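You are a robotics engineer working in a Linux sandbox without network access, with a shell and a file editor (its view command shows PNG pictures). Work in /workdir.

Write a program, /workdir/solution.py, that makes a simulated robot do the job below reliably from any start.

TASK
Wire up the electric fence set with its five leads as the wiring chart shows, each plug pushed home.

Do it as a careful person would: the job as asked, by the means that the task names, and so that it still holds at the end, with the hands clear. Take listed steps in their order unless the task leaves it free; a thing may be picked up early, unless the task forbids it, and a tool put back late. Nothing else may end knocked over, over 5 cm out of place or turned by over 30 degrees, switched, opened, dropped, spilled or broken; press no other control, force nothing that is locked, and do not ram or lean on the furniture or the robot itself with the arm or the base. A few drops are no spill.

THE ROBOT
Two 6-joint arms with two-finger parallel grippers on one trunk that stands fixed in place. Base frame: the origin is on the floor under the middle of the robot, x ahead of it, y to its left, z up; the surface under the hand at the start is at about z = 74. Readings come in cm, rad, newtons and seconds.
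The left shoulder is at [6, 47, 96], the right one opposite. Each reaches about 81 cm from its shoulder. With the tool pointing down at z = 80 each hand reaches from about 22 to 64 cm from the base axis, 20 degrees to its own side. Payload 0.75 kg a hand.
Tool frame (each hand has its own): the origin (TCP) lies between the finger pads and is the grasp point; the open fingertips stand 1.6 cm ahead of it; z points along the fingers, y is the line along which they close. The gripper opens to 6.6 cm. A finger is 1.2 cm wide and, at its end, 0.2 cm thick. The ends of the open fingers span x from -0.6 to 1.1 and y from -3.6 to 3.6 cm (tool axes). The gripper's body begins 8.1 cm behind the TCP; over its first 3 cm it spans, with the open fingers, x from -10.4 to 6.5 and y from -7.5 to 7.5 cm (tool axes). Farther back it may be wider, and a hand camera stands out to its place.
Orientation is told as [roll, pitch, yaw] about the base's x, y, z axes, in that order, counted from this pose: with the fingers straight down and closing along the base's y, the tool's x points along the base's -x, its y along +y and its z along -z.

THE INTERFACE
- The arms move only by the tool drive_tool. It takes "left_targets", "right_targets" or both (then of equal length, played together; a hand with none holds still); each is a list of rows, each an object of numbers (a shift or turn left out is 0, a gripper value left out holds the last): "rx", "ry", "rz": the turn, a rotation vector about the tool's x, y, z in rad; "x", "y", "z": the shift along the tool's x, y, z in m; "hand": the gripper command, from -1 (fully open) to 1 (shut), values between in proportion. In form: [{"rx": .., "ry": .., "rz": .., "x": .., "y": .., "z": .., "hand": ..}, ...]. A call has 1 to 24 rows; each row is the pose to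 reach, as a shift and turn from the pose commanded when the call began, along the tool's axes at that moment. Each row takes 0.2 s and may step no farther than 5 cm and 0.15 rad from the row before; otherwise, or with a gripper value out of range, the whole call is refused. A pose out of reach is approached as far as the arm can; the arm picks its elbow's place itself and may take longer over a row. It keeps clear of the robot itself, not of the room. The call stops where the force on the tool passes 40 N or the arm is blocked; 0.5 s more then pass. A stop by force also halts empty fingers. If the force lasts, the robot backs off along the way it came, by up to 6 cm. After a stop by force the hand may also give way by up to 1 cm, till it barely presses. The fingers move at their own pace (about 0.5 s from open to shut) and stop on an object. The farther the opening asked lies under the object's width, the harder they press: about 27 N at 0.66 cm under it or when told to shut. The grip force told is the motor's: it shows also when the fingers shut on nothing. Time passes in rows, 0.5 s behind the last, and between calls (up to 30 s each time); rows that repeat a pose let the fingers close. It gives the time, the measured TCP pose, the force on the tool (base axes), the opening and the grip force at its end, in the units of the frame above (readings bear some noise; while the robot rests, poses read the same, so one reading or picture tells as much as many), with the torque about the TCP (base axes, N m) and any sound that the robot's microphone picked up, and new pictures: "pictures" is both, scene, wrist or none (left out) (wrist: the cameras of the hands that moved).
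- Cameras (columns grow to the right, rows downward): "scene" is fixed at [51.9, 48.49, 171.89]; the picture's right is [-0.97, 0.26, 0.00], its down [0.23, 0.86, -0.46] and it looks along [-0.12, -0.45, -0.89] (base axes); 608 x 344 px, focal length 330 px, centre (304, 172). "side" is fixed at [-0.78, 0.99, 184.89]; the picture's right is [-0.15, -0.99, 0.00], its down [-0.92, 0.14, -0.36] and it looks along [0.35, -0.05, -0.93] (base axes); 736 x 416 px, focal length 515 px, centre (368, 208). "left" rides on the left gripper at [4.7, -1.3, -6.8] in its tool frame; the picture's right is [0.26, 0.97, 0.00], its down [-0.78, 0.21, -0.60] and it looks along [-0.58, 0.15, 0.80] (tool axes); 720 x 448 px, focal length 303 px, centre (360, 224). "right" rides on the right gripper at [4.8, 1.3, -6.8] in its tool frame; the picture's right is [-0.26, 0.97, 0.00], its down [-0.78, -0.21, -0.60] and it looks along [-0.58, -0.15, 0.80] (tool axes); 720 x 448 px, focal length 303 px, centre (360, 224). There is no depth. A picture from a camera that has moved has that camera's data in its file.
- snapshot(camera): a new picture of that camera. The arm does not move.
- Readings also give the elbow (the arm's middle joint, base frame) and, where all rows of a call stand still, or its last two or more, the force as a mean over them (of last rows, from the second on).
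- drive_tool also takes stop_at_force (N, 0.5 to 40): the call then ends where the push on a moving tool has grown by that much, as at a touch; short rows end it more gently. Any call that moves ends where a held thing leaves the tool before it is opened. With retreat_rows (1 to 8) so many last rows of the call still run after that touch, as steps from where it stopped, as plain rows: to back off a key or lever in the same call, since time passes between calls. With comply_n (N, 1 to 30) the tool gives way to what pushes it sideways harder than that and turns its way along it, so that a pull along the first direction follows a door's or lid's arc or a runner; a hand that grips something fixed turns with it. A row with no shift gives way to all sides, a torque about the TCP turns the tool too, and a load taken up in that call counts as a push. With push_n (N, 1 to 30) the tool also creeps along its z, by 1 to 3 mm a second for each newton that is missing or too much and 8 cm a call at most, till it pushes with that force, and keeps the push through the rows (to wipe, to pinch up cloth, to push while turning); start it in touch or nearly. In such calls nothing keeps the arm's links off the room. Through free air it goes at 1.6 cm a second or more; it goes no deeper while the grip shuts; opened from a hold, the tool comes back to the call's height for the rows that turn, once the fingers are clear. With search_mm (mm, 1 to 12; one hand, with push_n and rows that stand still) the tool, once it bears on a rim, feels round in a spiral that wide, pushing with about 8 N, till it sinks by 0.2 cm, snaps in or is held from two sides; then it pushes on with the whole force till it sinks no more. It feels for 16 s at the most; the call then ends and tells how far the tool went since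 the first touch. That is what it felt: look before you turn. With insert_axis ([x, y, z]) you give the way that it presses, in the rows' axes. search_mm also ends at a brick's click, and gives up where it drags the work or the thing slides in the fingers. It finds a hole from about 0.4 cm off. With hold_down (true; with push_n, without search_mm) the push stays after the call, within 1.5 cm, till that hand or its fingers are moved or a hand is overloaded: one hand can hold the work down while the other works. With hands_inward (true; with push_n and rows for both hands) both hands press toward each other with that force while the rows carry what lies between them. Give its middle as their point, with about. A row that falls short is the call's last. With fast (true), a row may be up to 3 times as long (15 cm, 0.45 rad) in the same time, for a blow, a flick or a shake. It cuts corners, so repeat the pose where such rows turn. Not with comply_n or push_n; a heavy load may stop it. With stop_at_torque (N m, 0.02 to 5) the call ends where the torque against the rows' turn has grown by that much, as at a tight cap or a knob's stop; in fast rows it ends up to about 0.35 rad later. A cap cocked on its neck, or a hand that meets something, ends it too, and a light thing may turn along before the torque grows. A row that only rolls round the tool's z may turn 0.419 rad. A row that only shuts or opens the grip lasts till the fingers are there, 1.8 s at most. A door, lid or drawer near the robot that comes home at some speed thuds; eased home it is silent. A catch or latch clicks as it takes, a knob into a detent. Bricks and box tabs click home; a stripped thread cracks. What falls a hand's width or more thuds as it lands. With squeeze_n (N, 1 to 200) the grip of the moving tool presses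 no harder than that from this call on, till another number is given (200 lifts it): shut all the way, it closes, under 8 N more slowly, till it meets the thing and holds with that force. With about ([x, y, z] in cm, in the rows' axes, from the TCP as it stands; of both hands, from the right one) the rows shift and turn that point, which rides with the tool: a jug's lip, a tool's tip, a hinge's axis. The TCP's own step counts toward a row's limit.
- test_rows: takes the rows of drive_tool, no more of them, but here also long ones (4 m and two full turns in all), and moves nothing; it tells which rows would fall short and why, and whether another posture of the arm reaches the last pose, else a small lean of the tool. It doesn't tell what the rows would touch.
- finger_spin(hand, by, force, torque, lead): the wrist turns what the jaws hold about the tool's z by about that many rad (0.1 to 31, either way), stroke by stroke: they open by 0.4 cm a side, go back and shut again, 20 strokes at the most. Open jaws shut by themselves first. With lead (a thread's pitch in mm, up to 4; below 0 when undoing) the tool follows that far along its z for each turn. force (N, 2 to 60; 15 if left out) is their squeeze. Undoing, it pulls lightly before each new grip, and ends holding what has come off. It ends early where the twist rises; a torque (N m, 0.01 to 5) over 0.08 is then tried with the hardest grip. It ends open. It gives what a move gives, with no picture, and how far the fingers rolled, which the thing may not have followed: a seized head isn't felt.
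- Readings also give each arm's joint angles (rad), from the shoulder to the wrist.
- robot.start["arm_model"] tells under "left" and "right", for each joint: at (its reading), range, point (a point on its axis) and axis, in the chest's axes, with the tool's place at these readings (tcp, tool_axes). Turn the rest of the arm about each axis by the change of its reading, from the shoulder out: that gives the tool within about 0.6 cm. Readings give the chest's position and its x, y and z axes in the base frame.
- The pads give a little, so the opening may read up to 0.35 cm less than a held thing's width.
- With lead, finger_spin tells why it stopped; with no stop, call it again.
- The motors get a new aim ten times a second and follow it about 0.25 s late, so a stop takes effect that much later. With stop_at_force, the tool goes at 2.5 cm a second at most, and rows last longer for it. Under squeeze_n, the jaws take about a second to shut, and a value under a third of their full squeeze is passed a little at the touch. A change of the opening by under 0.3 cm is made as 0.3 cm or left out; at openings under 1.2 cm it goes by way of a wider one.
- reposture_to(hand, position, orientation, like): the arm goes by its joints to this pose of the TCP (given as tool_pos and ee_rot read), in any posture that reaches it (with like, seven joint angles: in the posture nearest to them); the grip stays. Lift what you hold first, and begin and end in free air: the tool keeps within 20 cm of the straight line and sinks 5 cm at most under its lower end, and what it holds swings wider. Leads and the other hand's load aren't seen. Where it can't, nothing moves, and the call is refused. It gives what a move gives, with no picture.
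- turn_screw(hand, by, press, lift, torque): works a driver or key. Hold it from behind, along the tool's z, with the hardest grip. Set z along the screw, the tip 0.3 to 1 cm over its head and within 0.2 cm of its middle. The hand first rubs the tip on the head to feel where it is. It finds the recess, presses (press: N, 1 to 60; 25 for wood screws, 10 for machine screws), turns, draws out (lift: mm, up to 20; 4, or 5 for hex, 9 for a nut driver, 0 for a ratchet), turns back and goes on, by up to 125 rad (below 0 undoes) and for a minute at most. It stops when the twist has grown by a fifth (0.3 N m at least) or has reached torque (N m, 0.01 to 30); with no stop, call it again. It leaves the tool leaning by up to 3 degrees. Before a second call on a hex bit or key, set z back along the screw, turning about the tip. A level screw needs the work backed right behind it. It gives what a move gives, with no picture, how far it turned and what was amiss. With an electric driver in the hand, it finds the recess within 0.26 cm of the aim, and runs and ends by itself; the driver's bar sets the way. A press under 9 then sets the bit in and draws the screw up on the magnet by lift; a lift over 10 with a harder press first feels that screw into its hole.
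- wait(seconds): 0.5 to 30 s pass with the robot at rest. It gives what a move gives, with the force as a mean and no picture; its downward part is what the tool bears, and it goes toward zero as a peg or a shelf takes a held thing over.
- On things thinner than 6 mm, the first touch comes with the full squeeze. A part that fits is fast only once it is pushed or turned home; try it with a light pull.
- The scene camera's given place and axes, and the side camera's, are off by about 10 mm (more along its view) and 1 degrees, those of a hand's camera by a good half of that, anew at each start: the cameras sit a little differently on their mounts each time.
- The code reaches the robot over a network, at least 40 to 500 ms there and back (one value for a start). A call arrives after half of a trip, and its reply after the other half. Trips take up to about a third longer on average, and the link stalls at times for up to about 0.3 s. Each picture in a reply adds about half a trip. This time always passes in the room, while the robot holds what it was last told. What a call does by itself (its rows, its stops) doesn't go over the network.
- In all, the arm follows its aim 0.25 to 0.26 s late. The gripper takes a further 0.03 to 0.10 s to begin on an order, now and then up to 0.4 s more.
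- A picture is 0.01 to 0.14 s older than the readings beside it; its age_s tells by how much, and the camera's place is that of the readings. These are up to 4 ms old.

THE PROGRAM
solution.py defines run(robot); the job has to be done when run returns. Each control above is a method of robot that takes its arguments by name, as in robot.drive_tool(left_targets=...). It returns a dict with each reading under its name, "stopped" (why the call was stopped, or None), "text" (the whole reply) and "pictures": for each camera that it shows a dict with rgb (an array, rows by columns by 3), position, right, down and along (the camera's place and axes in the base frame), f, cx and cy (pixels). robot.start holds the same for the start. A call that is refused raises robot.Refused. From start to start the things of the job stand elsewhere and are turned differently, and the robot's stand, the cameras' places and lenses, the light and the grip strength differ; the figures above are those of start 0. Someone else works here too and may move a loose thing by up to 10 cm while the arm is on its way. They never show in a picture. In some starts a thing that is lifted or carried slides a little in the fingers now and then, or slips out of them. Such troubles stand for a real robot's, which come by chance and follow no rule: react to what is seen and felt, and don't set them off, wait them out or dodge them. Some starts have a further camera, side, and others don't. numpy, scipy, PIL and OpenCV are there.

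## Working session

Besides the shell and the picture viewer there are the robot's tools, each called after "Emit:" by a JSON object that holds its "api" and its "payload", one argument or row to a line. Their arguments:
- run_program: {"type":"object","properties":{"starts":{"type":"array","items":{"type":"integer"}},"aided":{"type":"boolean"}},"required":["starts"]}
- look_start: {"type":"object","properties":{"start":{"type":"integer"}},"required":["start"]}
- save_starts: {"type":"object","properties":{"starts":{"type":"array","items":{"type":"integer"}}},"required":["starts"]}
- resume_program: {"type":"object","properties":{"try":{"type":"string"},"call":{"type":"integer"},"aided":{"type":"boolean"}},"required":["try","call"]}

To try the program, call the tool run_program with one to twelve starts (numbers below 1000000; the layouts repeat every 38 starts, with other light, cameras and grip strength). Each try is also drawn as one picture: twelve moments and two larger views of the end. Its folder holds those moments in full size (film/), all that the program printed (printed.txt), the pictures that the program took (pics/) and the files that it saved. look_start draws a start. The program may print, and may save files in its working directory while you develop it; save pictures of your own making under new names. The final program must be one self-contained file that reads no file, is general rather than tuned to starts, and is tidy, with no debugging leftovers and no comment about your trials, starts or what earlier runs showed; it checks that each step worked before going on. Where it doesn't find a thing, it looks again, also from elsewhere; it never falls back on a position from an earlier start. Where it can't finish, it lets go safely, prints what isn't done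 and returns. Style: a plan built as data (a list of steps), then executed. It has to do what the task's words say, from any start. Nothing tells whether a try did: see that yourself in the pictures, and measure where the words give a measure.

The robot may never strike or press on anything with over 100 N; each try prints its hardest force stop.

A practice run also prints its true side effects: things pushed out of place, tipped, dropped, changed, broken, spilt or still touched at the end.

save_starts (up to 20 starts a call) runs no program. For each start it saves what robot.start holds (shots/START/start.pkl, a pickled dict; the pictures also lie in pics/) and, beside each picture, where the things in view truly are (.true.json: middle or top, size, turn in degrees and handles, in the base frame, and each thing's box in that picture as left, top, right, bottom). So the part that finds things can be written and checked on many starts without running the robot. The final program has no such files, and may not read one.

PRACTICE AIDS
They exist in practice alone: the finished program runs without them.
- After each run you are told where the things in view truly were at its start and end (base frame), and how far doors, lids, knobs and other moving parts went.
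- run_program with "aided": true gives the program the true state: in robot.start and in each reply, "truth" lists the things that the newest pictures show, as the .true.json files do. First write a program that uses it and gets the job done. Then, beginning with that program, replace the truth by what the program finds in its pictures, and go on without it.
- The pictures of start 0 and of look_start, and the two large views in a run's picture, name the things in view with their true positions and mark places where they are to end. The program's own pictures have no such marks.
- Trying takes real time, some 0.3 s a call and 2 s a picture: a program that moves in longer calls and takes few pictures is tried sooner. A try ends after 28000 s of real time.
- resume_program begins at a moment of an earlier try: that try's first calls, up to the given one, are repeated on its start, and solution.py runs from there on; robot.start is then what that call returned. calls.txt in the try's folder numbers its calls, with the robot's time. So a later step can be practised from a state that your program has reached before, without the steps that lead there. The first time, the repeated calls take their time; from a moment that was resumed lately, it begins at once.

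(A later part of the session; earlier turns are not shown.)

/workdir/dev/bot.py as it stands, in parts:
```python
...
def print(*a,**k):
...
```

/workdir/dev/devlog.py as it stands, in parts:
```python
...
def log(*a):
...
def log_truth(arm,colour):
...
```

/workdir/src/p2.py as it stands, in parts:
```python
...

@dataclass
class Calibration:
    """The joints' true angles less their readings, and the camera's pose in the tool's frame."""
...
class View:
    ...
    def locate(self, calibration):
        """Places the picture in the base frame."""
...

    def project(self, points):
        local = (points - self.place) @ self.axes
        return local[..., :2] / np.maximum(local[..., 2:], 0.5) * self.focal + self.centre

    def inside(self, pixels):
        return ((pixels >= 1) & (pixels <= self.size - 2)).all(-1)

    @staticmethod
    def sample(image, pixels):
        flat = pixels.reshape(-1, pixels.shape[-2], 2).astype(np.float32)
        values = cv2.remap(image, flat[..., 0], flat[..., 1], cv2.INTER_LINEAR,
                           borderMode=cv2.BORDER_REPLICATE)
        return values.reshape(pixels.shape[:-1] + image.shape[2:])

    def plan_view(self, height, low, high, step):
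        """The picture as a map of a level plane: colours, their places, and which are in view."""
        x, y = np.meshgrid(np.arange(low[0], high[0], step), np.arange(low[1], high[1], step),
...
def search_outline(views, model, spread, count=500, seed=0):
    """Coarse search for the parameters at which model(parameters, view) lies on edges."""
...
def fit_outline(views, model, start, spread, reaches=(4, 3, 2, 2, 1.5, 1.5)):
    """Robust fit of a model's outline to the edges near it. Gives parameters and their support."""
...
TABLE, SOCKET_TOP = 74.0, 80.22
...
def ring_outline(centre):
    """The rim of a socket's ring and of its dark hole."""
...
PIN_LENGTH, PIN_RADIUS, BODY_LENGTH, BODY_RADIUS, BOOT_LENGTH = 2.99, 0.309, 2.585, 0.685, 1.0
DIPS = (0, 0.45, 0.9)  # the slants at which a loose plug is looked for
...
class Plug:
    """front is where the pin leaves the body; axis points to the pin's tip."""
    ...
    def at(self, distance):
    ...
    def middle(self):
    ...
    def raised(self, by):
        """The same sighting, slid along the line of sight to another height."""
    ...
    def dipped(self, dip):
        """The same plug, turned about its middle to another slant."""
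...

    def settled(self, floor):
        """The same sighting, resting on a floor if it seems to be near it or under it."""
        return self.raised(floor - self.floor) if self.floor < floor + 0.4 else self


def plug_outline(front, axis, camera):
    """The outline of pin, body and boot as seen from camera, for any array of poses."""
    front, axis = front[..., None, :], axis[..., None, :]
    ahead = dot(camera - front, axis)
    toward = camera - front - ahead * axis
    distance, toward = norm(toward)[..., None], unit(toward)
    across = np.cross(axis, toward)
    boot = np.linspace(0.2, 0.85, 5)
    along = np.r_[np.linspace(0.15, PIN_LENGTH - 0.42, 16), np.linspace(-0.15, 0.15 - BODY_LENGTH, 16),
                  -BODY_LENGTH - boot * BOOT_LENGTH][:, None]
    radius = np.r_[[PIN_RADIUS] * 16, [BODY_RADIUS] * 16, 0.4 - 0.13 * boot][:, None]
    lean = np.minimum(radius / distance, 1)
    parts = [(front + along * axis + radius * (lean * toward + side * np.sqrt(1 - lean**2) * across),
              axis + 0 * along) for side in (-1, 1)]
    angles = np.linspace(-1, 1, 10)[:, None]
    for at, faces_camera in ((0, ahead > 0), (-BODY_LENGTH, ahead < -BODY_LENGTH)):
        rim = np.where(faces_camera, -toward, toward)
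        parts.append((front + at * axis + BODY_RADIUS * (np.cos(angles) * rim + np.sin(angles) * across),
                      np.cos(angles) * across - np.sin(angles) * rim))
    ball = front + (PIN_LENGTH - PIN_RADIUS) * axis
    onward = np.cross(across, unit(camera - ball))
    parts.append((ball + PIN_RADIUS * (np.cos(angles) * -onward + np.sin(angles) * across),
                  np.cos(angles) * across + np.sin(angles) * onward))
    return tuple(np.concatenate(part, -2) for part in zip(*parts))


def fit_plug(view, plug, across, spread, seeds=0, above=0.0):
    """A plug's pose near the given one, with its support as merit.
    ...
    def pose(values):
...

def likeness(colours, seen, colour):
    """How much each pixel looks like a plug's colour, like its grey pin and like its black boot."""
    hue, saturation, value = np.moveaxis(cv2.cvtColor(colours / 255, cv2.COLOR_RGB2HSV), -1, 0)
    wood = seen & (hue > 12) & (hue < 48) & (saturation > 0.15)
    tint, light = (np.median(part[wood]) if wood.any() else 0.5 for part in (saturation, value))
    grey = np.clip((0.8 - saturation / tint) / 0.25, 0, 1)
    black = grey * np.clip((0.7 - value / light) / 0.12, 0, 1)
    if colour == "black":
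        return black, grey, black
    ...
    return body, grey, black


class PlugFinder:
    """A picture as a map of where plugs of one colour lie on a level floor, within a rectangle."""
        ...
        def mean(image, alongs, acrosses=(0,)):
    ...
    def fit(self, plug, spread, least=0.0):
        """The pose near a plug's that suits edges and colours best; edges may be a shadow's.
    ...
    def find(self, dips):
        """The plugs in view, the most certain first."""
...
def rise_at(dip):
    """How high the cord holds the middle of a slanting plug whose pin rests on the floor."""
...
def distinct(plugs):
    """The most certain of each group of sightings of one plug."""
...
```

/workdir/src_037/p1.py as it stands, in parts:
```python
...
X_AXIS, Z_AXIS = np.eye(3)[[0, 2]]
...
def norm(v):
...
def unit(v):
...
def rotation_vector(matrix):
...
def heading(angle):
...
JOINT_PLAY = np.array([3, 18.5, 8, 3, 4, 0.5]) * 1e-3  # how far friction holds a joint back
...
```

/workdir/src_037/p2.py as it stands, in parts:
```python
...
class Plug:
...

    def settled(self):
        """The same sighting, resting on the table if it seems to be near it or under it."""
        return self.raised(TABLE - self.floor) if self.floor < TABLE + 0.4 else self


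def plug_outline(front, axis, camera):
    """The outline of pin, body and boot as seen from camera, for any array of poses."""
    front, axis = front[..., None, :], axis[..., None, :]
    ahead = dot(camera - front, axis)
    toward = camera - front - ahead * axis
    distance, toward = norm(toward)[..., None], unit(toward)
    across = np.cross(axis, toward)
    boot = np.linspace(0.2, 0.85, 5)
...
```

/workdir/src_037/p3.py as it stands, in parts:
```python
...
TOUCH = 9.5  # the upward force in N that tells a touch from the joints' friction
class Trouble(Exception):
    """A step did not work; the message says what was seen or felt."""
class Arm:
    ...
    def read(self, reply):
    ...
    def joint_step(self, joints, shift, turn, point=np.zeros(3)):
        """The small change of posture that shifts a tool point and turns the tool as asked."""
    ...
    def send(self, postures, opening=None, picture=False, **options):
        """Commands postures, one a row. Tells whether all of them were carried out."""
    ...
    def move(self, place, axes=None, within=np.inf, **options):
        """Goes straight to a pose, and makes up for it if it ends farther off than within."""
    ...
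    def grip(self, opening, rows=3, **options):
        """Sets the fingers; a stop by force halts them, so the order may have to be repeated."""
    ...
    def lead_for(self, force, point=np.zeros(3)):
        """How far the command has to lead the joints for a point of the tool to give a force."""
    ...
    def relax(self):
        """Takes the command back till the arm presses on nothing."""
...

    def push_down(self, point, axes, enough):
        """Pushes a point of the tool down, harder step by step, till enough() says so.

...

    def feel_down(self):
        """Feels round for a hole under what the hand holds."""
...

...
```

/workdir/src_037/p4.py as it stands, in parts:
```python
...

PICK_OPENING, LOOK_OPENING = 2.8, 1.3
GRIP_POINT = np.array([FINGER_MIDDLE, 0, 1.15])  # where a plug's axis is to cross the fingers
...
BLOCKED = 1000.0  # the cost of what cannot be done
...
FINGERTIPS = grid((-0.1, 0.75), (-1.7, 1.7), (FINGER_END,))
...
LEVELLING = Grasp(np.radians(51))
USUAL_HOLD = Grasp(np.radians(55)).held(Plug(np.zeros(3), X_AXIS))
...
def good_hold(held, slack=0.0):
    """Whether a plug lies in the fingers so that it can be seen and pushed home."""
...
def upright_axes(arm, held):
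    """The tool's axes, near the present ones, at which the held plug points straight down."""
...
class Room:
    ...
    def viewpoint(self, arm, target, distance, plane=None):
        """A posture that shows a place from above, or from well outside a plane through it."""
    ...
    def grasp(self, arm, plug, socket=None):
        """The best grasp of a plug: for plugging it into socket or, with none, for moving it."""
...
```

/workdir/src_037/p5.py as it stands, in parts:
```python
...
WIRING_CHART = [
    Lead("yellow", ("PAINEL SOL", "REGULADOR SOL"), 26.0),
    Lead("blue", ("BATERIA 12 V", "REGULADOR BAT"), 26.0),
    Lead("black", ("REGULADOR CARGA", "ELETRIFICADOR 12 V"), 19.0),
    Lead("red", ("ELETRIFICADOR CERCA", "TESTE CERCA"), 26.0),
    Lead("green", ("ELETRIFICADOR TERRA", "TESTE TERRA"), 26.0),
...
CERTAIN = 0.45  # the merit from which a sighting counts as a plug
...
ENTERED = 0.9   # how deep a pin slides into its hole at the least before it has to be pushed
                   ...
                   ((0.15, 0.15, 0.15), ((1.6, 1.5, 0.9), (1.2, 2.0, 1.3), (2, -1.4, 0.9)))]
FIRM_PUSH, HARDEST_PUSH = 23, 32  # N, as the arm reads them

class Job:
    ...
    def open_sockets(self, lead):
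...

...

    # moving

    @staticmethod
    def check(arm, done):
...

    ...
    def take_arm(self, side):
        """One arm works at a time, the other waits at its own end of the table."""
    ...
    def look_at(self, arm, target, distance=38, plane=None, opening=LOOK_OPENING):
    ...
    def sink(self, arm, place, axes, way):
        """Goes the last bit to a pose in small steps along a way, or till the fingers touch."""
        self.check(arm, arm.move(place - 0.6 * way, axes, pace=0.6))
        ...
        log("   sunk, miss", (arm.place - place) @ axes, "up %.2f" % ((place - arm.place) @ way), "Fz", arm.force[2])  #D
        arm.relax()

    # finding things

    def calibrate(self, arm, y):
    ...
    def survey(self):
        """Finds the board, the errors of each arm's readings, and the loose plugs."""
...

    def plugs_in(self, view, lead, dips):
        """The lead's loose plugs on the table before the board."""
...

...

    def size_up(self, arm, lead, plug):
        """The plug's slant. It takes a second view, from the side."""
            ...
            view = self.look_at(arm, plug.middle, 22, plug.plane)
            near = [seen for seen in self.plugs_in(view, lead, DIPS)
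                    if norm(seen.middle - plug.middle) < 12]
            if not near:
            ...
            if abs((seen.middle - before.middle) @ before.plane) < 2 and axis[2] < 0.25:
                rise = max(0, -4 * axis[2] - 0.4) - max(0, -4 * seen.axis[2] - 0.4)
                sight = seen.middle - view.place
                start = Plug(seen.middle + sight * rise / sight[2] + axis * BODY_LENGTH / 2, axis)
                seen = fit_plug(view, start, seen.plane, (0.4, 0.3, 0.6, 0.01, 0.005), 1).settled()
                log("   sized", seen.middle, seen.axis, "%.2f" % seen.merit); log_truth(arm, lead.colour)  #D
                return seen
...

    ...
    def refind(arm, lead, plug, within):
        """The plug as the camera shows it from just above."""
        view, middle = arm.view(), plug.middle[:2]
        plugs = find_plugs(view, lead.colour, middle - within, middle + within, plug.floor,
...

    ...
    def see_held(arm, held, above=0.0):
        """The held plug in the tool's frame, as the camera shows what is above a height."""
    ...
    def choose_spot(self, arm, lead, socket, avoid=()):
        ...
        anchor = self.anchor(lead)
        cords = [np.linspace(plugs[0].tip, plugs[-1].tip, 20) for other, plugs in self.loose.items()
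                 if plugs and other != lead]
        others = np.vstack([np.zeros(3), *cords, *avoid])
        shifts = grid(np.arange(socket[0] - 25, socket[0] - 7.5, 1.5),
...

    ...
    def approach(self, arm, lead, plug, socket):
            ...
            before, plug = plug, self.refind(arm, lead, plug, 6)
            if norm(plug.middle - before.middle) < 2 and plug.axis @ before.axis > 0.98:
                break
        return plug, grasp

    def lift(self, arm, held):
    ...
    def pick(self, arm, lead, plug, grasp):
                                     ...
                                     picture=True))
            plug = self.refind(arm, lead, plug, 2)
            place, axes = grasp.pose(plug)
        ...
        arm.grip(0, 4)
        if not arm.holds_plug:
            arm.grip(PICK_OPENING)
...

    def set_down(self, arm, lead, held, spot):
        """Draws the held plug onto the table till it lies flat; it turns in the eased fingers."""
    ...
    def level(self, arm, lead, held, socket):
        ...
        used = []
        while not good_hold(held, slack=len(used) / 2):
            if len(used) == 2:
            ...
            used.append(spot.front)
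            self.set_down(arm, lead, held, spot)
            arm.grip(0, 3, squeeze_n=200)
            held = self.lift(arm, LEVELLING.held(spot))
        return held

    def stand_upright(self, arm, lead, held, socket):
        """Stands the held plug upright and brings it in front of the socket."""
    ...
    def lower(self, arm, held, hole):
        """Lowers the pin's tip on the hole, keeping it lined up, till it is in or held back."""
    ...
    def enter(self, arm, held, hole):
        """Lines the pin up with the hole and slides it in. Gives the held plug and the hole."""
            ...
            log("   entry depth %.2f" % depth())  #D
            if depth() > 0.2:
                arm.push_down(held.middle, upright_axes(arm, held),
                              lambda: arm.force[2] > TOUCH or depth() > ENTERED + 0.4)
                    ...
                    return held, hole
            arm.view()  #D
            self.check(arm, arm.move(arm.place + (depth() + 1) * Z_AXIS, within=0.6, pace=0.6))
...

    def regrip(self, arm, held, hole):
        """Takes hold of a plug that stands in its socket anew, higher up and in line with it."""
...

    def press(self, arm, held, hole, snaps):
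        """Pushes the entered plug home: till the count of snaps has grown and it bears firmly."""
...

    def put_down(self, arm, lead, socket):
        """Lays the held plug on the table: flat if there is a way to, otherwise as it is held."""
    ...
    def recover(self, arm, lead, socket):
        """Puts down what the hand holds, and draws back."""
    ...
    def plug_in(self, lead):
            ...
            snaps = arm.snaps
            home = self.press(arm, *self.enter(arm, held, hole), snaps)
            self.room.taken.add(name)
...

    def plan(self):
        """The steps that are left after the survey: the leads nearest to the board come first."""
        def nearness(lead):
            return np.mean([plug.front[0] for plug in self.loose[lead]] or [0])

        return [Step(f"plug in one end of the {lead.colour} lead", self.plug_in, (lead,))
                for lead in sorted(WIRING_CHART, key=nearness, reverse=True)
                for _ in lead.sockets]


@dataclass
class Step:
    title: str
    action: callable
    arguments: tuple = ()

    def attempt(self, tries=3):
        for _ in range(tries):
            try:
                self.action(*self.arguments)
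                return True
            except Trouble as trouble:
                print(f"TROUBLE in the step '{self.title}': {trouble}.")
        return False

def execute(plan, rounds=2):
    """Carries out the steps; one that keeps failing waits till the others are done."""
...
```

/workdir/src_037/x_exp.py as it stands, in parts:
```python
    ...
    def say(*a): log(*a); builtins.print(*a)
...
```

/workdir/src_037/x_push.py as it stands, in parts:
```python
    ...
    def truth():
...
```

```bash
cd /workdir; python - <<'E'
def sub(s,a,b,n=1):
    assert s.count(a)>=1,a
    assert n==0 or s.count(a)==n,(a,s.count(a))
    return s.replace(a,b)
def between(s,a,b,new):
    i=s.index(a); j=s.index(b,i); return s[:i]+new+s[j:]
# ---- p2
p='src/p2.py'; s=open(p).read()
s=between(s,'    def settled(self, floor):','def plug_outline','''    def settled(self):
        """The same sighting, resting on its ground if it seems to be near it or under it."""
        gap = self.floor - ground_under(self.middle)
        return self.raised(-gap) if gap < 0.4 else self


def ground_under(point):
    """The height of what a loose plug at a point lies on: the table, or the top of a box."""
    return SOCKET_TOP if point[2] > SOCKET_TOP - 0.5 else TABLE


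''')
s=sub(s,'def likeness(colours, seen, colour):','''def seating_gap(view, hole):
    """How high a plug stands over the ring of its socket, and the support of that reading."""
    points, tangents = plug_outline(hole, -Z_AXIS, view.place)
    shown = points[:, 2] > hole[2] - 0.01
    rim, rim_tangents = (part[:48] for part in ring_outline(hole))
    toward = unit((view.place - hole) * [1, 1, 0])
    free = (rim - hole) @ toward > -0.5
    lifted = np.r_[np.ones(shown.sum()), np.zeros(free.sum())][:, None] * Z_AXIS
    points = np.vstack([points[shown], rim[free]])
    tangents = np.vstack([tangents[shown], rim_tangents[free]])

    def fitted(gap):
        def model(values, _):
            moved = points + values[..., None, :3] + (gap + values[..., None, 3:]) * lifted
            return moved, np.broadcast_to(tangents, moved.shape)

        spread = (0.15, 0.15, 0.15, 0.25)
        values, support = fit_outline([view], model, search_outline([view], model, spread), spread)
        log("     gap candidate", values[:3], "%.2f support %.2f" % (gap + values[3], support))  #D
        return gap + values[3], support

    return max(map(fitted, np.arange(0, PIN_LENGTH - 0.5, 0.6)), key=lambda result: result[1])


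def likeness(colours, seen, colour):''')
open(p,'w').write(s)
# ---- p3
p='src/p3.py'; s=open(p).read()
s=between(s,'    def push_down(','    def feel_down','''    def push_down(self, point, line, axes, enough):
        """Pushes a point of the tool down the plumb line through a place, till enough() says so.

        The tool is kept at the given axes. Where it sticks, the push grows and rocks a little.
        """
        newtons, trim, stuck = 0, np.zeros(6), False
        for step in range(40):
            here = self.locate(point)
            fix = self.joint_step(self.joints, (line - here) * [1, 1, 0],
                                  rotation_vector(axes @ self.axes.T), point)
            down = self.joint_step(self.joints, -Z_AXIS, np.zeros(3), point)
            if not stuck:
                trim += 0.3 * fix
            elif newtons > 4:
                trim += 0.3 * self.lead_for(self.force * [1, 1, 0], point)
            goal = (self.joints + fix + trim + JOINT_PLAY * np.clip(down / 0.01, -1, 1)
                    + (0.1 if stuck else 0.25) * down + self.lead_for(-newtons * Z_AXIS, point))
            rock = self.lead_for(5 * heading(step * np.pi / 3), point)
            rows = np.outer((1, 1, 0, -1, -1, 0, 0) if newtons else (0, 0), rock) + goal
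            done = self.send(rows)
            log("     push", newtons, "off", (self.locate(point) - line) * 10, "rot", np.degrees(rotation_vector(axes @ self.axes.T)))  #D
            if not done or enough() or newtons >= 30:
                break
            stuck = (here - self.locate(point))[2] < 0.08
            newtons += 2 * stuck

''')
open(p,'w').write(s)
# ---- p4
p='src/p4.py'; s=open(p).read()
s=sub(s,'PICK_OPENING, LOOK_OPENING = 2.8, 1.3','PICK_OPENING, SNUG_OPENING, LOOK_OPENING = 2.8, 1.9, 1.3')
open(p,'w').write(s)
# ---- p5
p='src/p5.py'; s=open(p).read()
s=sub(s,'FIRM_PUSH, HARDEST_PUSH = 23, 32  # N, as the arm reads them','FIRM_PUSH, HARDEST_PUSH = 23, 31  # N, as the arm reads them\nHOME_GAP = 0.17  # the widest gap that may seem to be left under a plug that is home')
s=sub(s,'''    # moving
''','''    def chord(self, lead):
        """Points on the straight line between the lead's loose plugs."""
        plugs = self.loose[lead]
        return np.linspace(plugs[0].tip, plugs[-1].tip, 30) if plugs else np.zeros((0, 3))

    # moving
''')
s=sub(s,'''        arm.relax()

    # finding things''','''        arm.relax()
        return (place - arm.place) @ way

    # finding things''')
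s=sub(s,'''"""Goes the last bit to a pose in small steps along a way, or till the fingers touch."""''','''"""Goes the last bit to a pose along a way, or till the fingers touch. Gives what is left."""''')
s=between(s,'    def plugs_in(','    def size_up','''    def plugs_in(self, view, lead, dips, ground=TABLE):
        """The lead's loose plugs on the table before the board, or on the boxes."""
        low, high = ((33, 30), (-2.5, 30)) if ground == TABLE else ((4.5, 4), (4.5, 4))
        finder = PlugFinder(view, lead.colour, self.room.low[:2] - low, self.room.high[:2] + high,
                            ground)
        anchor = self.anchor(lead)
        return [plug for plug in finder.find(dips) if plug.merit > CERTAIN
                and (anchor is None or 5 < norm(plug.middle - anchor) < lead.cord + 7)]

    def find_loose(self, lead):
        """Looks for the lead's loose plugs: where they should be first, then all around."""
        wanted = len(self.open_sockets(lead))
        x, y, _ = np.mean([self.room.sockets[name] for name in lead.sockets], 0)
        known = [plug.middle for plug in self.loose[lead]]
        spots = [np.mean(known, 0)] + known if wanted == len(known) == 2 else []
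        spots += [np.array([x - back, y + aside, TABLE])
                  for aside in (0, 14, -14) for back in (13, 24, 6)]
        spots += [self.room.sockets[name] + [back, 0, 0]
                  for name in self.open_sockets(lead) for back in (0, 6)]
        arm, found = self.take_arm("left" if y > 0 else "right"), []
        for spot in spots:
            ground = ground_under(spot)
            if len(found) >= (wanted if ground == TABLE else 1):
                break
            distance = 38 if ground == TABLE else 27
            if self.room.viewpoint(arm, spot, distance)[1] < BLOCKED:
                view = self.look_at(arm, spot, distance)
                dips = DIPS if wanted == 1 else (0,)
                found = distinct(found + self.plugs_in(view, lead, dips, ground))
        log("found", lead.colour, [(p.middle, p.axis, round(p.merit, 2)) for p in found], "expected", known); log_truth(arm, lead.colour)  #D
        if not found:
            raise Trouble(f"no loose {lead.colour} plug is in sight")
        self.loose[lead] = found[:wanted]
        return found[:wanted]

''')
s=sub(s,"near = [seen for seen in self.plugs_in(view, lead, DIPS)\n","near = [seen for seen in self.plugs_in(view, lead, DIPS, ground_under(plug.middle))\n")
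s=sub(s,'''                rise = max(0, -4 * axis[2] - 0.4) - max(0, -4 * seen.axis[2] - 0.4)
                sight = seen.middle - view.place
                start = Plug(seen.middle + sight * rise / sight[2] + axis * BODY_LENGTH / 2, axis)
                seen = fit_plug(view, start, seen.plane, (0.4, 0.3, 0.6, 0.01, 0.005), 1).settled()
''','''                middle = seen.raised(rise_at(np.arcsin(-axis[2])) - rise_at(seen.dip)).middle
                start = Plug(middle + axis * BODY_LENGTH / 2, axis)
                seen = fit_plug(view, start, seen.plane, (0.4, 0.15, 0.6, 0.01, 0.005), 1).settled()
''')
s=between(s,'        view, middle = arm.view(), plug.middle[:2]','    @staticmethod\n    def see_held','''        middle = plug.middle[:2]
        finder = PlugFinder(arm.view(), lead.colour, middle - within, middle + within, plug.floor)
        starts = [seen.raised(plug.middle[2] - seen.middle[2]).dipped(plug.dip)
                  for seen in finder.find((max(plug.dip, 0),))[:1]]
        fits = [finder.fit(start, (0.4, 0.3, 0.3, 0.1, 0.02), 0.7) for start in starts + [plug]]
        seen = max(fits, key=lambda fit: fit.merit * (1 + 0.1 * fit.axis @ plug.axis)).settled()
        log("   refind", seen.middle, seen.axis, "moved", seen.middle - plug.middle, "%.2f" % seen.merit, len(starts))  #D
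        if seen.merit < 0.3:
            raise Trouble(f"the {lead.colour} plug is no longer where it lay")
        return seen

''')
s=sub(s,'''        cords = [np.linspace(plugs[0].tip, plugs[-1].tip, 20) for other, plugs in self.loose.items()
                 if plugs and other != lead]
''','''        cords = [self.chord(other) for other in WIRING_CHART if other != lead]
''')
s=sub(s,'''            if norm(plug.middle - before.middle) < 2 and plug.axis @ before.axis > 0.98:
                break
        return plug, grasp
''','''            if norm(plug.middle - before.middle) < 2 and plug.axis @ before.axis > 0.98:
                return plug, grasp
        raise Trouble(f"the views of the {lead.colour} plug disagree")
''')
s=between(s,'            plug = self.refind(arm, lead, plug, 2)','        if not arm.holds_plug:','''            before, plug = plug, self.refind(arm, lead, plug, 2)
            if plug.axis @ before.axis < 0.85:
                raise Trouble(f"the {lead.colour} plug has turned away")
            place, axes = grasp.pose(plug)
            off = norm(np.cross(place - arm.place, grasp.down(plug)))
            if off < 0.6 and axes[:, 1] @ arm.axes[:, 1] > 0.99:
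                break
        down = grasp.down(plug)
        if self.sink(arm, place + 0.15 * down, axes, down) > 0.5:  # a finger is on something
            self.check(arm, arm.move(arm.place - 0.5 * down, pace=0.6))
            arm.grip(SNUG_OPENING)
            self.sink(arm, place + 0.15 * down, axes, down)
        arm.grip(0, 4)
''')
s=sub(s,'''            self.set_down(arm, lead, held, spot)
            arm.grip(0, 3, squeeze_n=200)
''','''            self.set_down(arm, lead, held, spot)
            if not good_hold(self.see_held(arm, LEVELLING.held(spot))):
                arm.grip(SNUG_OPENING)
                self.sink(arm, arm.place - 0.8 * Z_AXIS, arm.axes, -Z_AXIS)
            arm.grip(0, 4, squeeze_n=200)
''')
s=sub(s,"slack=len(used) / 2","slack=len(used) / 4")
s=between(s,'''            if depth() > 0.2:
''','''            arm.view()  #D''','''            if depth() > 0.1:
                arm.push_down(held.middle, hole, upright_axes(arm, held),
                              lambda: arm.force[2] > TOUCH or depth() > ENTERED + 0.4)
                log("   light push depth %.2f" % depth())  #D
                arm.relax()
            if depth() < ENTERED and arm.holds_plug:
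                arm.feel_down()
                log("   felt depth %.2f" % depth())  #D
            if not arm.holds_plug:
                return held, hole
            if depth() > ENTERED:
                held = self.see_held(arm, held, hole[2] + 0.2)
                if depth() > ENTERED - 0.2:
                    return held, hole
''')
s=between(s,'    def regrip(','    def put_down','''    def push_home(self, arm, held, hole, snaps):
        """Pushes the entered plug: till the count of snaps has grown and it bears firmly."""
        def enough():
            lowest = min(arm.locate(tip)[2] for tip in FINGERTIPS * [1, 0, 1])
            limit = FIRM_PUSH if arm.snaps > snaps else HARDEST_PUSH
            return arm.force[2] > limit or norm(arm.force) > 35 or lowest < hole[2] + 0.12

        arm.push_down(held.middle, hole, upright_axes(arm, held), enough)
        log("   pushed", "front over hole", (arm.locate(held.front) - hole) * 10, "snap", arm.snaps > snaps, "fingers %.2f" % (min(arm.locate(tip)[2] for tip in FINGERTIPS * [1, 0, 1]) - hole[2]), "Fz", arm.force[2])  #D
        arm.relax()

    def let_go(self, arm):
        self.check(arm, arm.grip(2.6))
        self.check(arm, arm.move(arm.place - 1.5 * arm.axes[:, 2] + 0.6 * Z_AXIS, within=0.7,
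                                 pace=0.7))

    def regrip(self, arm, front):
        """Takes hold of a plug that stands in its socket anew, a little higher up."""
        axes = upright_axes(arm, USUAL_HOLD)
        place = front + 0.3 * Z_AXIS - axes @ USUAL_HOLD.front
        self.check(arm, arm.move(place, axes, within=0.2, pace=0.5))
        arm.grip(0, 4)
        log("   regrip")  #D
        if not arm.holds_plug:
            raise Trouble("the plug does not stand in its socket")
        return Plug(USUAL_HOLD.at(0.3), USUAL_HOLD.axis)

    def seat(self, arm, held, hole, snaps):
        """Pushes the entered plug and lets go, till it is seen to stay home."""
        for _ in range(5):
            if arm.holds_plug:
                self.push_home(arm, held, hole, snaps)
            self.let_go(arm)
            gap, support = seating_gap(arm.view(), hole)
            log("   gap %.2f support %.2f snap %d" % (gap, support, arm.snaps > snaps), "hole", hole); log_truth(arm, " ")  #D
            if gap < (HOME_GAP if arm.snaps > snaps else HOME_GAP / 2) and support > 0.3:
                return
            held = self.regrip(arm, hole + gap * Z_AXIS)
        raise Trouble("the plug does not stay home")

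''')
s=between(s,'            home = self.press(','    def plan(self)','''            self.seat(arm, *self.enter(arm, held, hole), snaps)
        except Trouble:
            self.recover(arm, lead, socket)
            raise
        self.room.taken.add(name)
        self.loose[lead] = []
        print(f"The {lead.colour} plug in {name} is home.")
        arm.move(arm.place - 5 * arm.axes[:, 2], pace=1.5)

''')
s=between(s,'    def plan(self)','@dataclass\nclass Step','''    def plan(self):
        """The steps after the survey. The leads nearest to the board come first, but leads that
        lie across each other keep the chart's order."""
        def nearness(lead):
            return np.mean([plug.front[0] for plug in self.loose[lead]] or [0])

        def across(one, other):
            return (norm(self.chord(one)[:, None] - self.chord(other)) < 2.5).any()

        waiting, steps = list(WIRING_CHART), []
        while waiting:
            lead = max((lead for k, lead in enumerate(waiting)
                        if not any(across(lead, other) for other in waiting[:k])), key=nearness)
            waiting.remove(lead)
            steps += [Step(f"plug in the {end} end of the {lead.colour} lead", self.plug_in, (lead,))
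                      for end in ("first", "second")]
        return steps


''')
s=sub(s,"def execute(plan, rounds=2)","def execute(plan, rounds=3)")
open(p,'w').write(s)
E
sed -i 's/for t in arm.reply.get(.truth.,\[\]) if .plug. in t\[.name.\] and colour in t\[.name.\]\]/for t in arm.reply.get("truth",[]) if "plug" in t["name"] and colour in t["name"] and (colour!=" " or np.linalg.norm(t["centre"]-arm.place)<6)]/' dev/devlog.py; tail -4 dev/devlog.py
cat > dev/strategy.py <<'E'
job.room.taken=set()
snaps=arm.snaps
depth=lambda:(hole-arm.locate(held.tip))[2]
job.lower(arm,held,hole); d0=depth()
arm.push_down(held.middle, hole, upright_axes(arm, held), lambda: arm.force[2] > TOUCH or depth() > ENTERED + 0.4); arm.relax()
say(name,"entry %.2f light %.2f"%(d0,depth()),truth())
if depth()<ENTERED: arm.feel_down()
job.let_go(arm); r=seating_gap(arm.view(),hole); say("  gap %.2f %.2f"%r,truth(),'hole',hole)
held=job.regrip(arm,hole+r[0]*Z_AXIS)
job.push_home(arm,held,hole,snaps); F=arm.force
job.let_go(arm); r=seating_gap(arm.view(),hole); say("  gap %.2f %.2f"%r,truth(),'snap',arm.snaps,'hole',hole)
E
python dev/build.py dev p1 p2 p3 p4 p5 x_push; python dev/names.py | tail -5; echo -- >> dev/push_results.txt; cat dev/res.sh
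```

```text
def log_truth(arm,colour):
    T=[(t['name'][:3],t['centre'],t.get('yaw'),t.get('tilt')) for t in arm.reply.get("truth",[]) if "plug" in t["name"] and colour in t["name"] and (colour!=" " or np.linalg.norm(t["centre"]-arm.place)<6)]
    if T and colour: log('   truth',T)
undefined {'builtins', 'log_call', 'log_truth', 'log', 'load', 'pickle'}
unused ['*', '_', '__init__']
long lines 35 of 1661
#!/bin/bash
cd /workdir; for d in $(ls -d runs/* | tail -$1); do echo $d; grep "^   F\|Error\|^  \[" $d/log.txt | sed 's/ q=\[[^]]*\]//' | awk '/^  \[/{match($0,/F=\[[^]]*\]/); f=substr($0,RSTART,RLENGTH); s=($0~/snap/)?"snap":""; next}{print $0,f,s}' | sed 's/grip.*rot/rot/' | cut -c1-140; done
```

Emit:
{"api": "resume_program", "payload": {
  "try": "037_start9",
  "call": 33,
  "aided": true
}}

```text
start 9: the program ran to its end; ended at 137 s after 40 calls; force stops 0; side effects: none; picture: runs/046_start9/film.png
truly, at the start (base frame, cm): yellow lead middle [38.6, 15.8, 74.3]; yellow jack plug middle [39.2, 33.5, 74.7], turned 178.0 degrees; yellow jack plug middle [38.0, -1.9, 74.7], turned 178.0 degrees; blue lead middle [28.8, 9.3, 74.4]; blue jack plug middle [32.7, 26.4, 74.7], turned 165.0 degrees; blue jack plug middle [23.3, -7.7, 74.7], turned 165.0 degrees; black lead middle [26.1, -5.4, 74.3]; black jack plug middle [26.9, 8.8, 74.7], turned 176.0 degrees; black jack plug middle [25.2, -19.5, 74.7], turned 176.0 degrees; red lead middle [36.1, -39.8, 74.3]; red jack plug middle [32.7, -22.5, 74.7], turned -169.0 degrees; red jack plug middle [39.6, -57.2, 74.7], turned -169.0 degrees; green lead middle [39.0, -30.5, 74.3]; green jack plug middle [39.0, -12.8, 74.7], turned 180.0 degrees; green jack plug middle [39.0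, -48.2, 74.7], turned -180.0 degrees; wiring chart middle [72.4, -10.8, 87.4], turned -86.0 degrees
truly, at the end (base frame, cm): yellow lead middle [38.6, 15.8, 74.3]; yellow jack plug middle [39.2, 33.5, 74.7], turned 178.0 degrees; yellow jack plug middle [38.0, -1.9, 74.7], turned 178.0 degrees; blue lead middle [28.8, 9.3, 74.4]; blue jack plug middle [32.7, 26.4, 74.7], turned 165.0 degrees; blue jack plug middle [23.3, -7.7, 74.7], turned 165.0 degrees; black lead middle [26.1, -5.4, 74.3]; black jack plug middle [26.9, 8.8, 74.7], turned 176.0 degrees; black jack plug middle [25.2, -19.5, 74.7], turned 176.0 degrees; red lead middle [36.1, -39.8, 74.3]; red jack plug middle [32.7, -22.5, 74.7], turned -169.0 degrees; red jack plug middle [39.6, -57.2, 74.7], turned -168.0 degrees; green lead middle [47.6, -31.6, 81.7]; green jack plug middle [40.1, -18.0, 74.7], turned -67.0 degrees; green jack plug middle [50.0, -42.5, 80.5], turned 79.0 degrees; fence insulator middle [79.0, -60.0, 76.0], turned -90.0 degrees
```

Emit:
{"api": "resume_program", "payload": {
  "try": "037_start20",
  "call": 31,
  "aided": true
}}

```text
start 20: the program ran to its end; ended at 166 s after 43 calls; force stops 0; side effects: none; picture: runs/047_start20/film.png
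truly, at the start (base frame, cm): yellow lead middle [40.1, 11.1, 74.3]; yellow jack plug middle [38.5, 28.7, 74.7], turned -175.0 degrees; yellow jack plug middle [41.7, -6.6, 74.7], turned -175.0 degrees; blue lead middle [29.4, 12.6, 74.3]; blue jack plug middle [25.9, 29.8, 74.7], turned -171.0 degrees; blue jack plug middle [31.4, -5.1, 74.7], turned -171.0 degrees; black lead middle [28.7, -6.8, 74.3]; black jack plug middle [28.8, 7.4, 74.7], turned 180.0 degrees; black jack plug middle [28.7, -21.0, 74.7], turned 180.0 degrees; red lead middle [31.0, -37.4, 74.3]; red jack plug middle [33.4, -19.9, 74.7], turned 172.0 degrees; red jack plug middle [28.6, -54.9, 74.7], turned 172.0 degrees; green lead middle [38.3, -32.7, 74.3]; green jack plug middle [40.5, -15.1, 74.7], turned 173.0 degrees; green jack plug middle [36.2, -50.2, 74.7], turned 173.0 degrees
truly, at the end (base frame, cm): yellow lead middle [47.4, 12.8, 82.4]; yellow jack plug middle [50.0, 22.5, 80.5], turned -91.0 degrees; yellow jack plug middle [42.0, -0.8, 74.7], turned 129.0 degrees; blue lead middle [29.4, 12.6, 74.3]; blue jack plug middle [25.9, 29.8, 74.7], turned -171.0 degrees; blue jack plug middle [31.4, -5.1, 74.7], turned -171.0 degrees; black lead middle [28.7, -6.8, 74.3]; black jack plug middle [28.8, 7.4, 74.7], turned 180.0 degrees; black jack plug middle [28.7, -21.0, 74.7], turned 180.0 degrees; red lead middle [31.0, -37.4, 74.3]; red jack plug middle [33.4, -19.9, 74.7], turned 172.0 degrees; red jack plug middle [28.6, -54.9, 74.7], turned 172.0 degrees; green lead middle [38.3, -32.7, 74.3]; green jack plug middle [40.5, -15.1, 74.7], turned 173.0 degrees; green jack plug middle [36.2, -50.2, 74.7], turned 173.0 degrees
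```

```bash
cd /workdir; tail -6 dev/push_results.txt; cat > dev/res.sh <<'E'
#!/bin/bash
cd /workdir; for d in "$@"; do echo $d; grep "^     push\|^   push\|Error\|^  \[\|gap" runs/$d/log.txt | sed 's/ q=\[[^]]*\]//' | awk '/^  \[/{match($0,/F=\[[^]]*\]/); f=substr($0,RSTART,RLENGTH); s=($0~/snap/)?"snap":""; next}{print $0,f,s}' | cut -c1-120; done
E
dev/res.sh 046_start9 047_start20; cd dev; ls ../runs/046_start9/d ../runs/047_start20/d
```

```text
start9r entry 0.25 light 1.04 z1.9/3
  gap 2.19 0.56 z2.1/2 hole [ 49.48 -42.9   79.96]
  gap -0.01 0.69 z0.0/0 snap 1 hole [ 49.48 -42.9   79.96]
start20l entry 0.30 light 1.69 z1.4/1
  gap 1.35 0.91 z1.4/1 hole [49.94 22.26 80.35]
  gap 0.01 0.85 z0.0/0 snap 1 hole [49.94 22.26 80.35]
046_start9
     push 0 off [-1.43  1.07 36.32] rot [ 0.25 -0.27 -0.32] F=[-9  0  4] 
     push 0 off [-0.73  0.52 33.45] rot [ 0.27 -0.43 -0.25] F=[-8 -1  6] 
     push 0 off [-0.06  0.32 32.39] rot [ 0.25 -0.18 -0.07] F=[-9 -2  8] 
     push 0 off [ 0.26  0.18 32.31] rot [ 0.24 -0.05 -0.06] F=[-10  -2  10] 
     gap candidate [ 0.07  0.05 -0.1 ] 0.33 support 0.12 F=[ 4  1 -4] 
     gap candidate [0.03 0.09 0.5 ] 1.33 support 0.30 F=[ 4  1 -4] 
     gap candidate [-0.07  0.14  0.5 ] 1.62 support 0.54 F=[ 4  1 -4] 
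     gap candidate [-0.09  0.15 -0.05] 2.18 support 0.56 F=[ 4  1 -4] 
     gap candidate [-0.09  0.15 -0.05] 2.19 support 0.56 F=[ 4  1 -4] 
  gap 2.19 0.56 z2.1/2 hole [ 49.48 -42.9   79.96] F=[ 4  1 -4] 
     push 0 off [ 1.24 -0.13 33.5 ] rot [ 0.22  0.2  -0.07] F=[-4  0  6] 
     push 2 off [ 1.12 -0.78 32.31] rot [0.1  0.43 0.13] F=[-2  1  5] 
     push 2 off [ 1.13 -0.63 29.88] rot [0.16 0.45 0.02] F=[-1  0  3] 
     push 2 off [ 0.77 -0.5  27.28] rot [ 0.29  0.22 -0.36] F=[4 1 3] 
     push 2 off [ 1.15 -0.48 25.05] rot [ 0.46 -0.06 -0.27] F=[-8  0  8] 
     push 2 off [ 1.78 -0.53 24.94] rot [ 0.42  0.41 -0.01] F=[-8  0 12] 
     push 4 off [ 1.17 -0.67 24.82] rot [0.31 0.34 0.13] F=[ 2 -1  7] 
     push 6 off [ 1.51 -0.47 24.25] rot [ 0.18  0.37 -0.29] F=[-5  2 13] 
     push 8 off [ 1.12 -0.49 23.24] rot [ 0.02  0.32 -0.03] F=[ 0 -1 15] 
     push 8 off [ 1.1  -0.36 22.72] rot [ 0.11  0.27 -0.19] F=[-1 -2 16] 
     push 10 off [ 0.39 -0.44 20.27] rot [-0.04  0.02  0.22] F=[ 6 -1 10] 
     push 10 off [ 0.05 -0.09 16.98] rot [-0.   -0.16 -0.03] F=[ 8 -1 11] 
     push 10 off [ 0.24 -0.07 12.81] rot [ 0.04 -0.22 -0.15] F=[ 4 -1 15] snap
     push 10 off [ 0.49 -0.06 12.59] rot [ 0.13  0.29 -0.09] F=[-2  0 19] 
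     push 12 off [ 0.45 -0.01 12.57] rot [ 0.12  0.18 -0.1 ] F=[ 1 -1 20] 
     push 14 off [ 0.37 -0.13 12.58] rot [0.09 0.2  0.03] F=[ 3  0 19] 
     push 16 off [ 0.62 -0.12 12.34] rot [ 0.08  0.07 -0.15] F=[-3  0 24] 
   pushed front over hole [ 0.63 -0.14 -0.58] snap True fingers 0.97 Fz 24.2 F=[-3  0 24] 
     gap candidate [-0.19  0.1   0.09] -0.01 support 0.68 F=[ 4  1 -4] 
     gap candidate [-0.18  0.09  0.08] -0.01 support 0.69 F=[ 4  1 -4] 
     gap candidate [-0.19  0.1   0.09] -0.01 support 0.68 F=[ 4  1 -4] 
     gap candidate [-0.1   0.05  0.04] 1.04 support 0.42 F=[ 4  1 -4] 
     gap candidate [ 0.2  -0.38 -0.03] 2.60 support 0.35 F=[ 4  1 -4] 
  gap -0.01 0.69 z0.0/0 snap 1 hole [ 49.48 -42.9   79.96] F=[ 4  1 -4] 
047_start20
     push 0 off [ 0.71 -0.15 38.89] rot [-0.12  0.12 -0.13] F=[-2  2  5] 
     push 0 off [ 0.45 -0.05 37.93] rot [-0.08  0.13 -0.04] F=[0 1 2] 
     push 0 off [ 0.36 -0.15 37.74] rot [-0.08  0.13 -0.04] F=[0 0 2] 
     push 2 off [-0.13  0.26 36.48] rot [-0.01  0.09 -0.01] F=[ 3 -2  2] 
     push 2 off [-0.32  0.61 34.04] rot [ 0.15  0.11 -0.18] F=[0 0 2] 
     push 2 off [-0.03  0.24 32.25] rot [-0.05  0.   -0.08] F=[-2  1  4] 
     push 2 off [ 0.04  0.24 30.14] rot [-0.22  0.13  0.  ] F=[-4  3  7] 
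     push 2 off [ 0.33 -0.31 25.98] rot [-0.4  -0.09  0.04] F=[-3  1  4] 
     gap candidate [ 0.04 -0.01 -0.04] 0.14 support 0.47 F=[ 4 -4 -4] 
     gap candidate [ 0.09 -0.   -0.06] 1.34 support 0.91 F=[ 4 -4 -4] 
     gap candidate [ 0.1   0.   -0.06] 1.35 support 0.91 F=[ 4 -4 -4] 
     gap candidate [ 0.11  0.   -0.06] 1.35 support 0.91 F=[ 4 -4 -4] 
     gap candidate [ 0.11  0.01 -0.07] 1.54 support 0.69 F=[ 4 -4 -4] 
  gap 1.35 0.91 z1.4/1 hole [49.94 22.26 80.35] F=[ 4 -4 -4] 
     push 0 off [ 0.83 -0.62 24.95] rot [ 0.23 -0.05 -0.12] F=[-3  2  5] 
     push 2 off [ 1.05 -0.29 24.27] rot [-0.16  0.06 -0.01] F=[-2  3  7] 
     push 4 off [ 0.93 -0.35 23.43] rot [-0.26  0.13  0.24] F=[0 0 9] 
     push 4 off [ 0.85 -0.27 23.14] rot [0.04 0.2  0.02] F=[0 0 9] 
     push 6 off [ 0.74  0.05 22.85] rot [ 0.04  0.2  -0.04] F=[2 0 9] 
     push 8 off [ 0.8  0.4 22.1] rot [ 0.14 -0.04 -0.34] F=[ 2  2 11] 
     push 10 off [ 1.    0.17 21.5 ] rot [ 0.15 -0.14 -0.23] F=[ 0 -1 15] 
     push 12 off [ 0.4   0.26 18.6 ] rot [ 0.21 -0.42 -0.48] F=[ 5  1 12] 
     push 12 off [ 0.46  0.19 13.51] rot [-0.03 -0.51 -0.26] F=[ 6  0 11] 
     push 12 off [ 0.95 -0.07 11.43] rot [ 0.15 -0.08 -0.36] F=[ 0  2 18] snap
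     push 12 off [ 1.07 -0.   11.45] rot [ 0.34  0.35 -0.17] F=[-3  2 20] 
     push 14 off [ 1.02  0.03 11.42] rot [ 0.07  0.28 -0.13] F=[ 1  1 20] 
     push 16 off [ 1.1   0.08 11.31] rot [ 0.14  0.17 -0.09] F=[ 4 -3 23] 
     push 18 off [ 1.04  0.11 11.34] rot [ 0.19  0.29 -0.12] F=[ 5 -2 24] 
   pushed front over hole [ 1.1   0.07 -1.59] snap True fingers 0.87 Fz 23.6 F=[ 5 -2 24] 
     gap candidate [-0.    0.01 -0.04] 0.00 support 0.84 F=[ 3 -3 -4] 
     gap candidate [ 0.01  0.02 -0.05] 0.01 support 0.85 F=[ 3 -3 -4] 
     gap candidate [-0.07 -0.   -0.02] 1.10 support 0.50 F=[ 3 -3 -4] 
     gap candidate [-0.03  0.01 -0.03] 1.12 support 0.50 F=[ 3 -3 -4] 
     gap candidate [ 0.26  0.44 -0.07] 2.46 support 0.32 F=[ 3 -3 -4] 
  gap 0.01 0.85 z0.0/0 snap 1 hole [49.94 22.26 80.35] F=[ 3 -3 -4] 
../runs/046_start9/d:
0014.pkl
0017.pkl
0040.pkl

../runs/047_start20/d:
0020.pkl
0023.pkl
0043.pkl
```

```bash
cd /workdir; python - <<'E'
def sub(s,a,b):
    assert s.count(a)==1,(a,s.count(a)); return s.replace(a,b)
p='src/p5.py'; s=open(p).read()
s=sub(s,"if gap < (HOME_GAP if arm.snaps > snaps else HOME_GAP / 2) and support > 0.3:","if gap < HOME_GAP and support > (0.3 if arm.snaps > snaps else 0.55):")
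s=sub(s,'''print(f"TROUBLE in the step '{self.title}': {trouble}.")''','''print(f"Could not {self.title}: {trouble}.")''')
open(p,'w').write(s)
E
python dev/build.py final p1 p2 p3 p4 p5; python dev/names.py; awk 'length>100{print FILENAME":"FNR": "$0}' src/p[1-5].py | grep -v "#D$"
```

```text
undefined set()
unused ['_', '__init__']
long lines 18 of 1610
src/p2.py:149:                       side * (opening / 2 - 0.02 + (0.26 + 0.44 * depth if outer else 0.05 * depth)),
src/p2.py:150:                       FINGER_END - depth] for depth in depths for outer in (0, 1) for edge in (1, -1)])
src/p2.py:183:     ("REGULADOR SOL", 21.3, -0.45), ("REGULADOR BAT", 26.5, -0.45), ("REGULADOR CARGA", 31.7, -0.45),
src/p2.py:243:     spread = np.r_[50, 50, 0.02, np.radians([1, 0.6, 0.8, 2.5, 1.5, 2.5, 0.5, 0.5, 0.5] * len(arms))]
src/p2.py:293: HUES = {"yellow": (56, 20, 0.22), "blue": (220, 22, 0.3), "red": (1, 14, 0.45), "green": (120, 45, 0.25)}
src/p2.py:362:     along = np.r_[np.linspace(0.15, PIN_LENGTH - 0.42, 16), np.linspace(-0.15, 0.15 - BODY_LENGTH, 16),
src/p2.py:366:     parts = [(front + along * axis + radius * (lean * toward + side * np.sqrt(1 - lean**2) * across),
src/p2.py:371:         parts.append((front + at * axis + BODY_RADIUS * (np.cos(angles) * rim + np.sin(angles) * across),
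src/p2.py:396:     starts = [np.zeros(5)] + [search_outline([view], model, spread, seed=seed) for seed in range(seeds)]
src/p4.py:147:         return postures, np.maximum(costs, last_costs) + BLOCKED * (wrist_turn(postures, seated) > 2)
src/p4.py:157:         rolls = [0] + [sign * roll for roll in (5, 10, 15, 22, 30, 45, 60, 80, 100) for sign in (1, -1)]
src/p5.py:85:         """Goes the last bit to a pose along a way, or till the fingers touch. Gives what is left."""
src/p5.py:244:             cost = self.choose_grasp(self.arms[side], plug, socket).cost + 2 * self.tried[side, name]
src/p5.py:267:             costs = self.room.posture_cost(arm, postures).max(0) + BLOCKED * (wrist_turn(*postures) > 1.5)
src/p5.py:268:             costs += 0.3 * wrist_turn(postures[1], arm.joints) + self.room.onward_cost(arm, postures[0], socket)
src/p5.py:272:             costs += 5 * np.maximum(0, 1.5 - self.room.distance(points + 0.1 * Z_AXIS, skip_table=True))
src/p5.py:275:                 costs += 1 - unit(reach) @ plug.axis + 3 * np.maximum(0, norm(reach) - lead.cord + 3)
src/p5.py:532:             steps += [Step(f"plug in the {end} end of the {lead.colour} lead", self.plug_in, (lead,))
```

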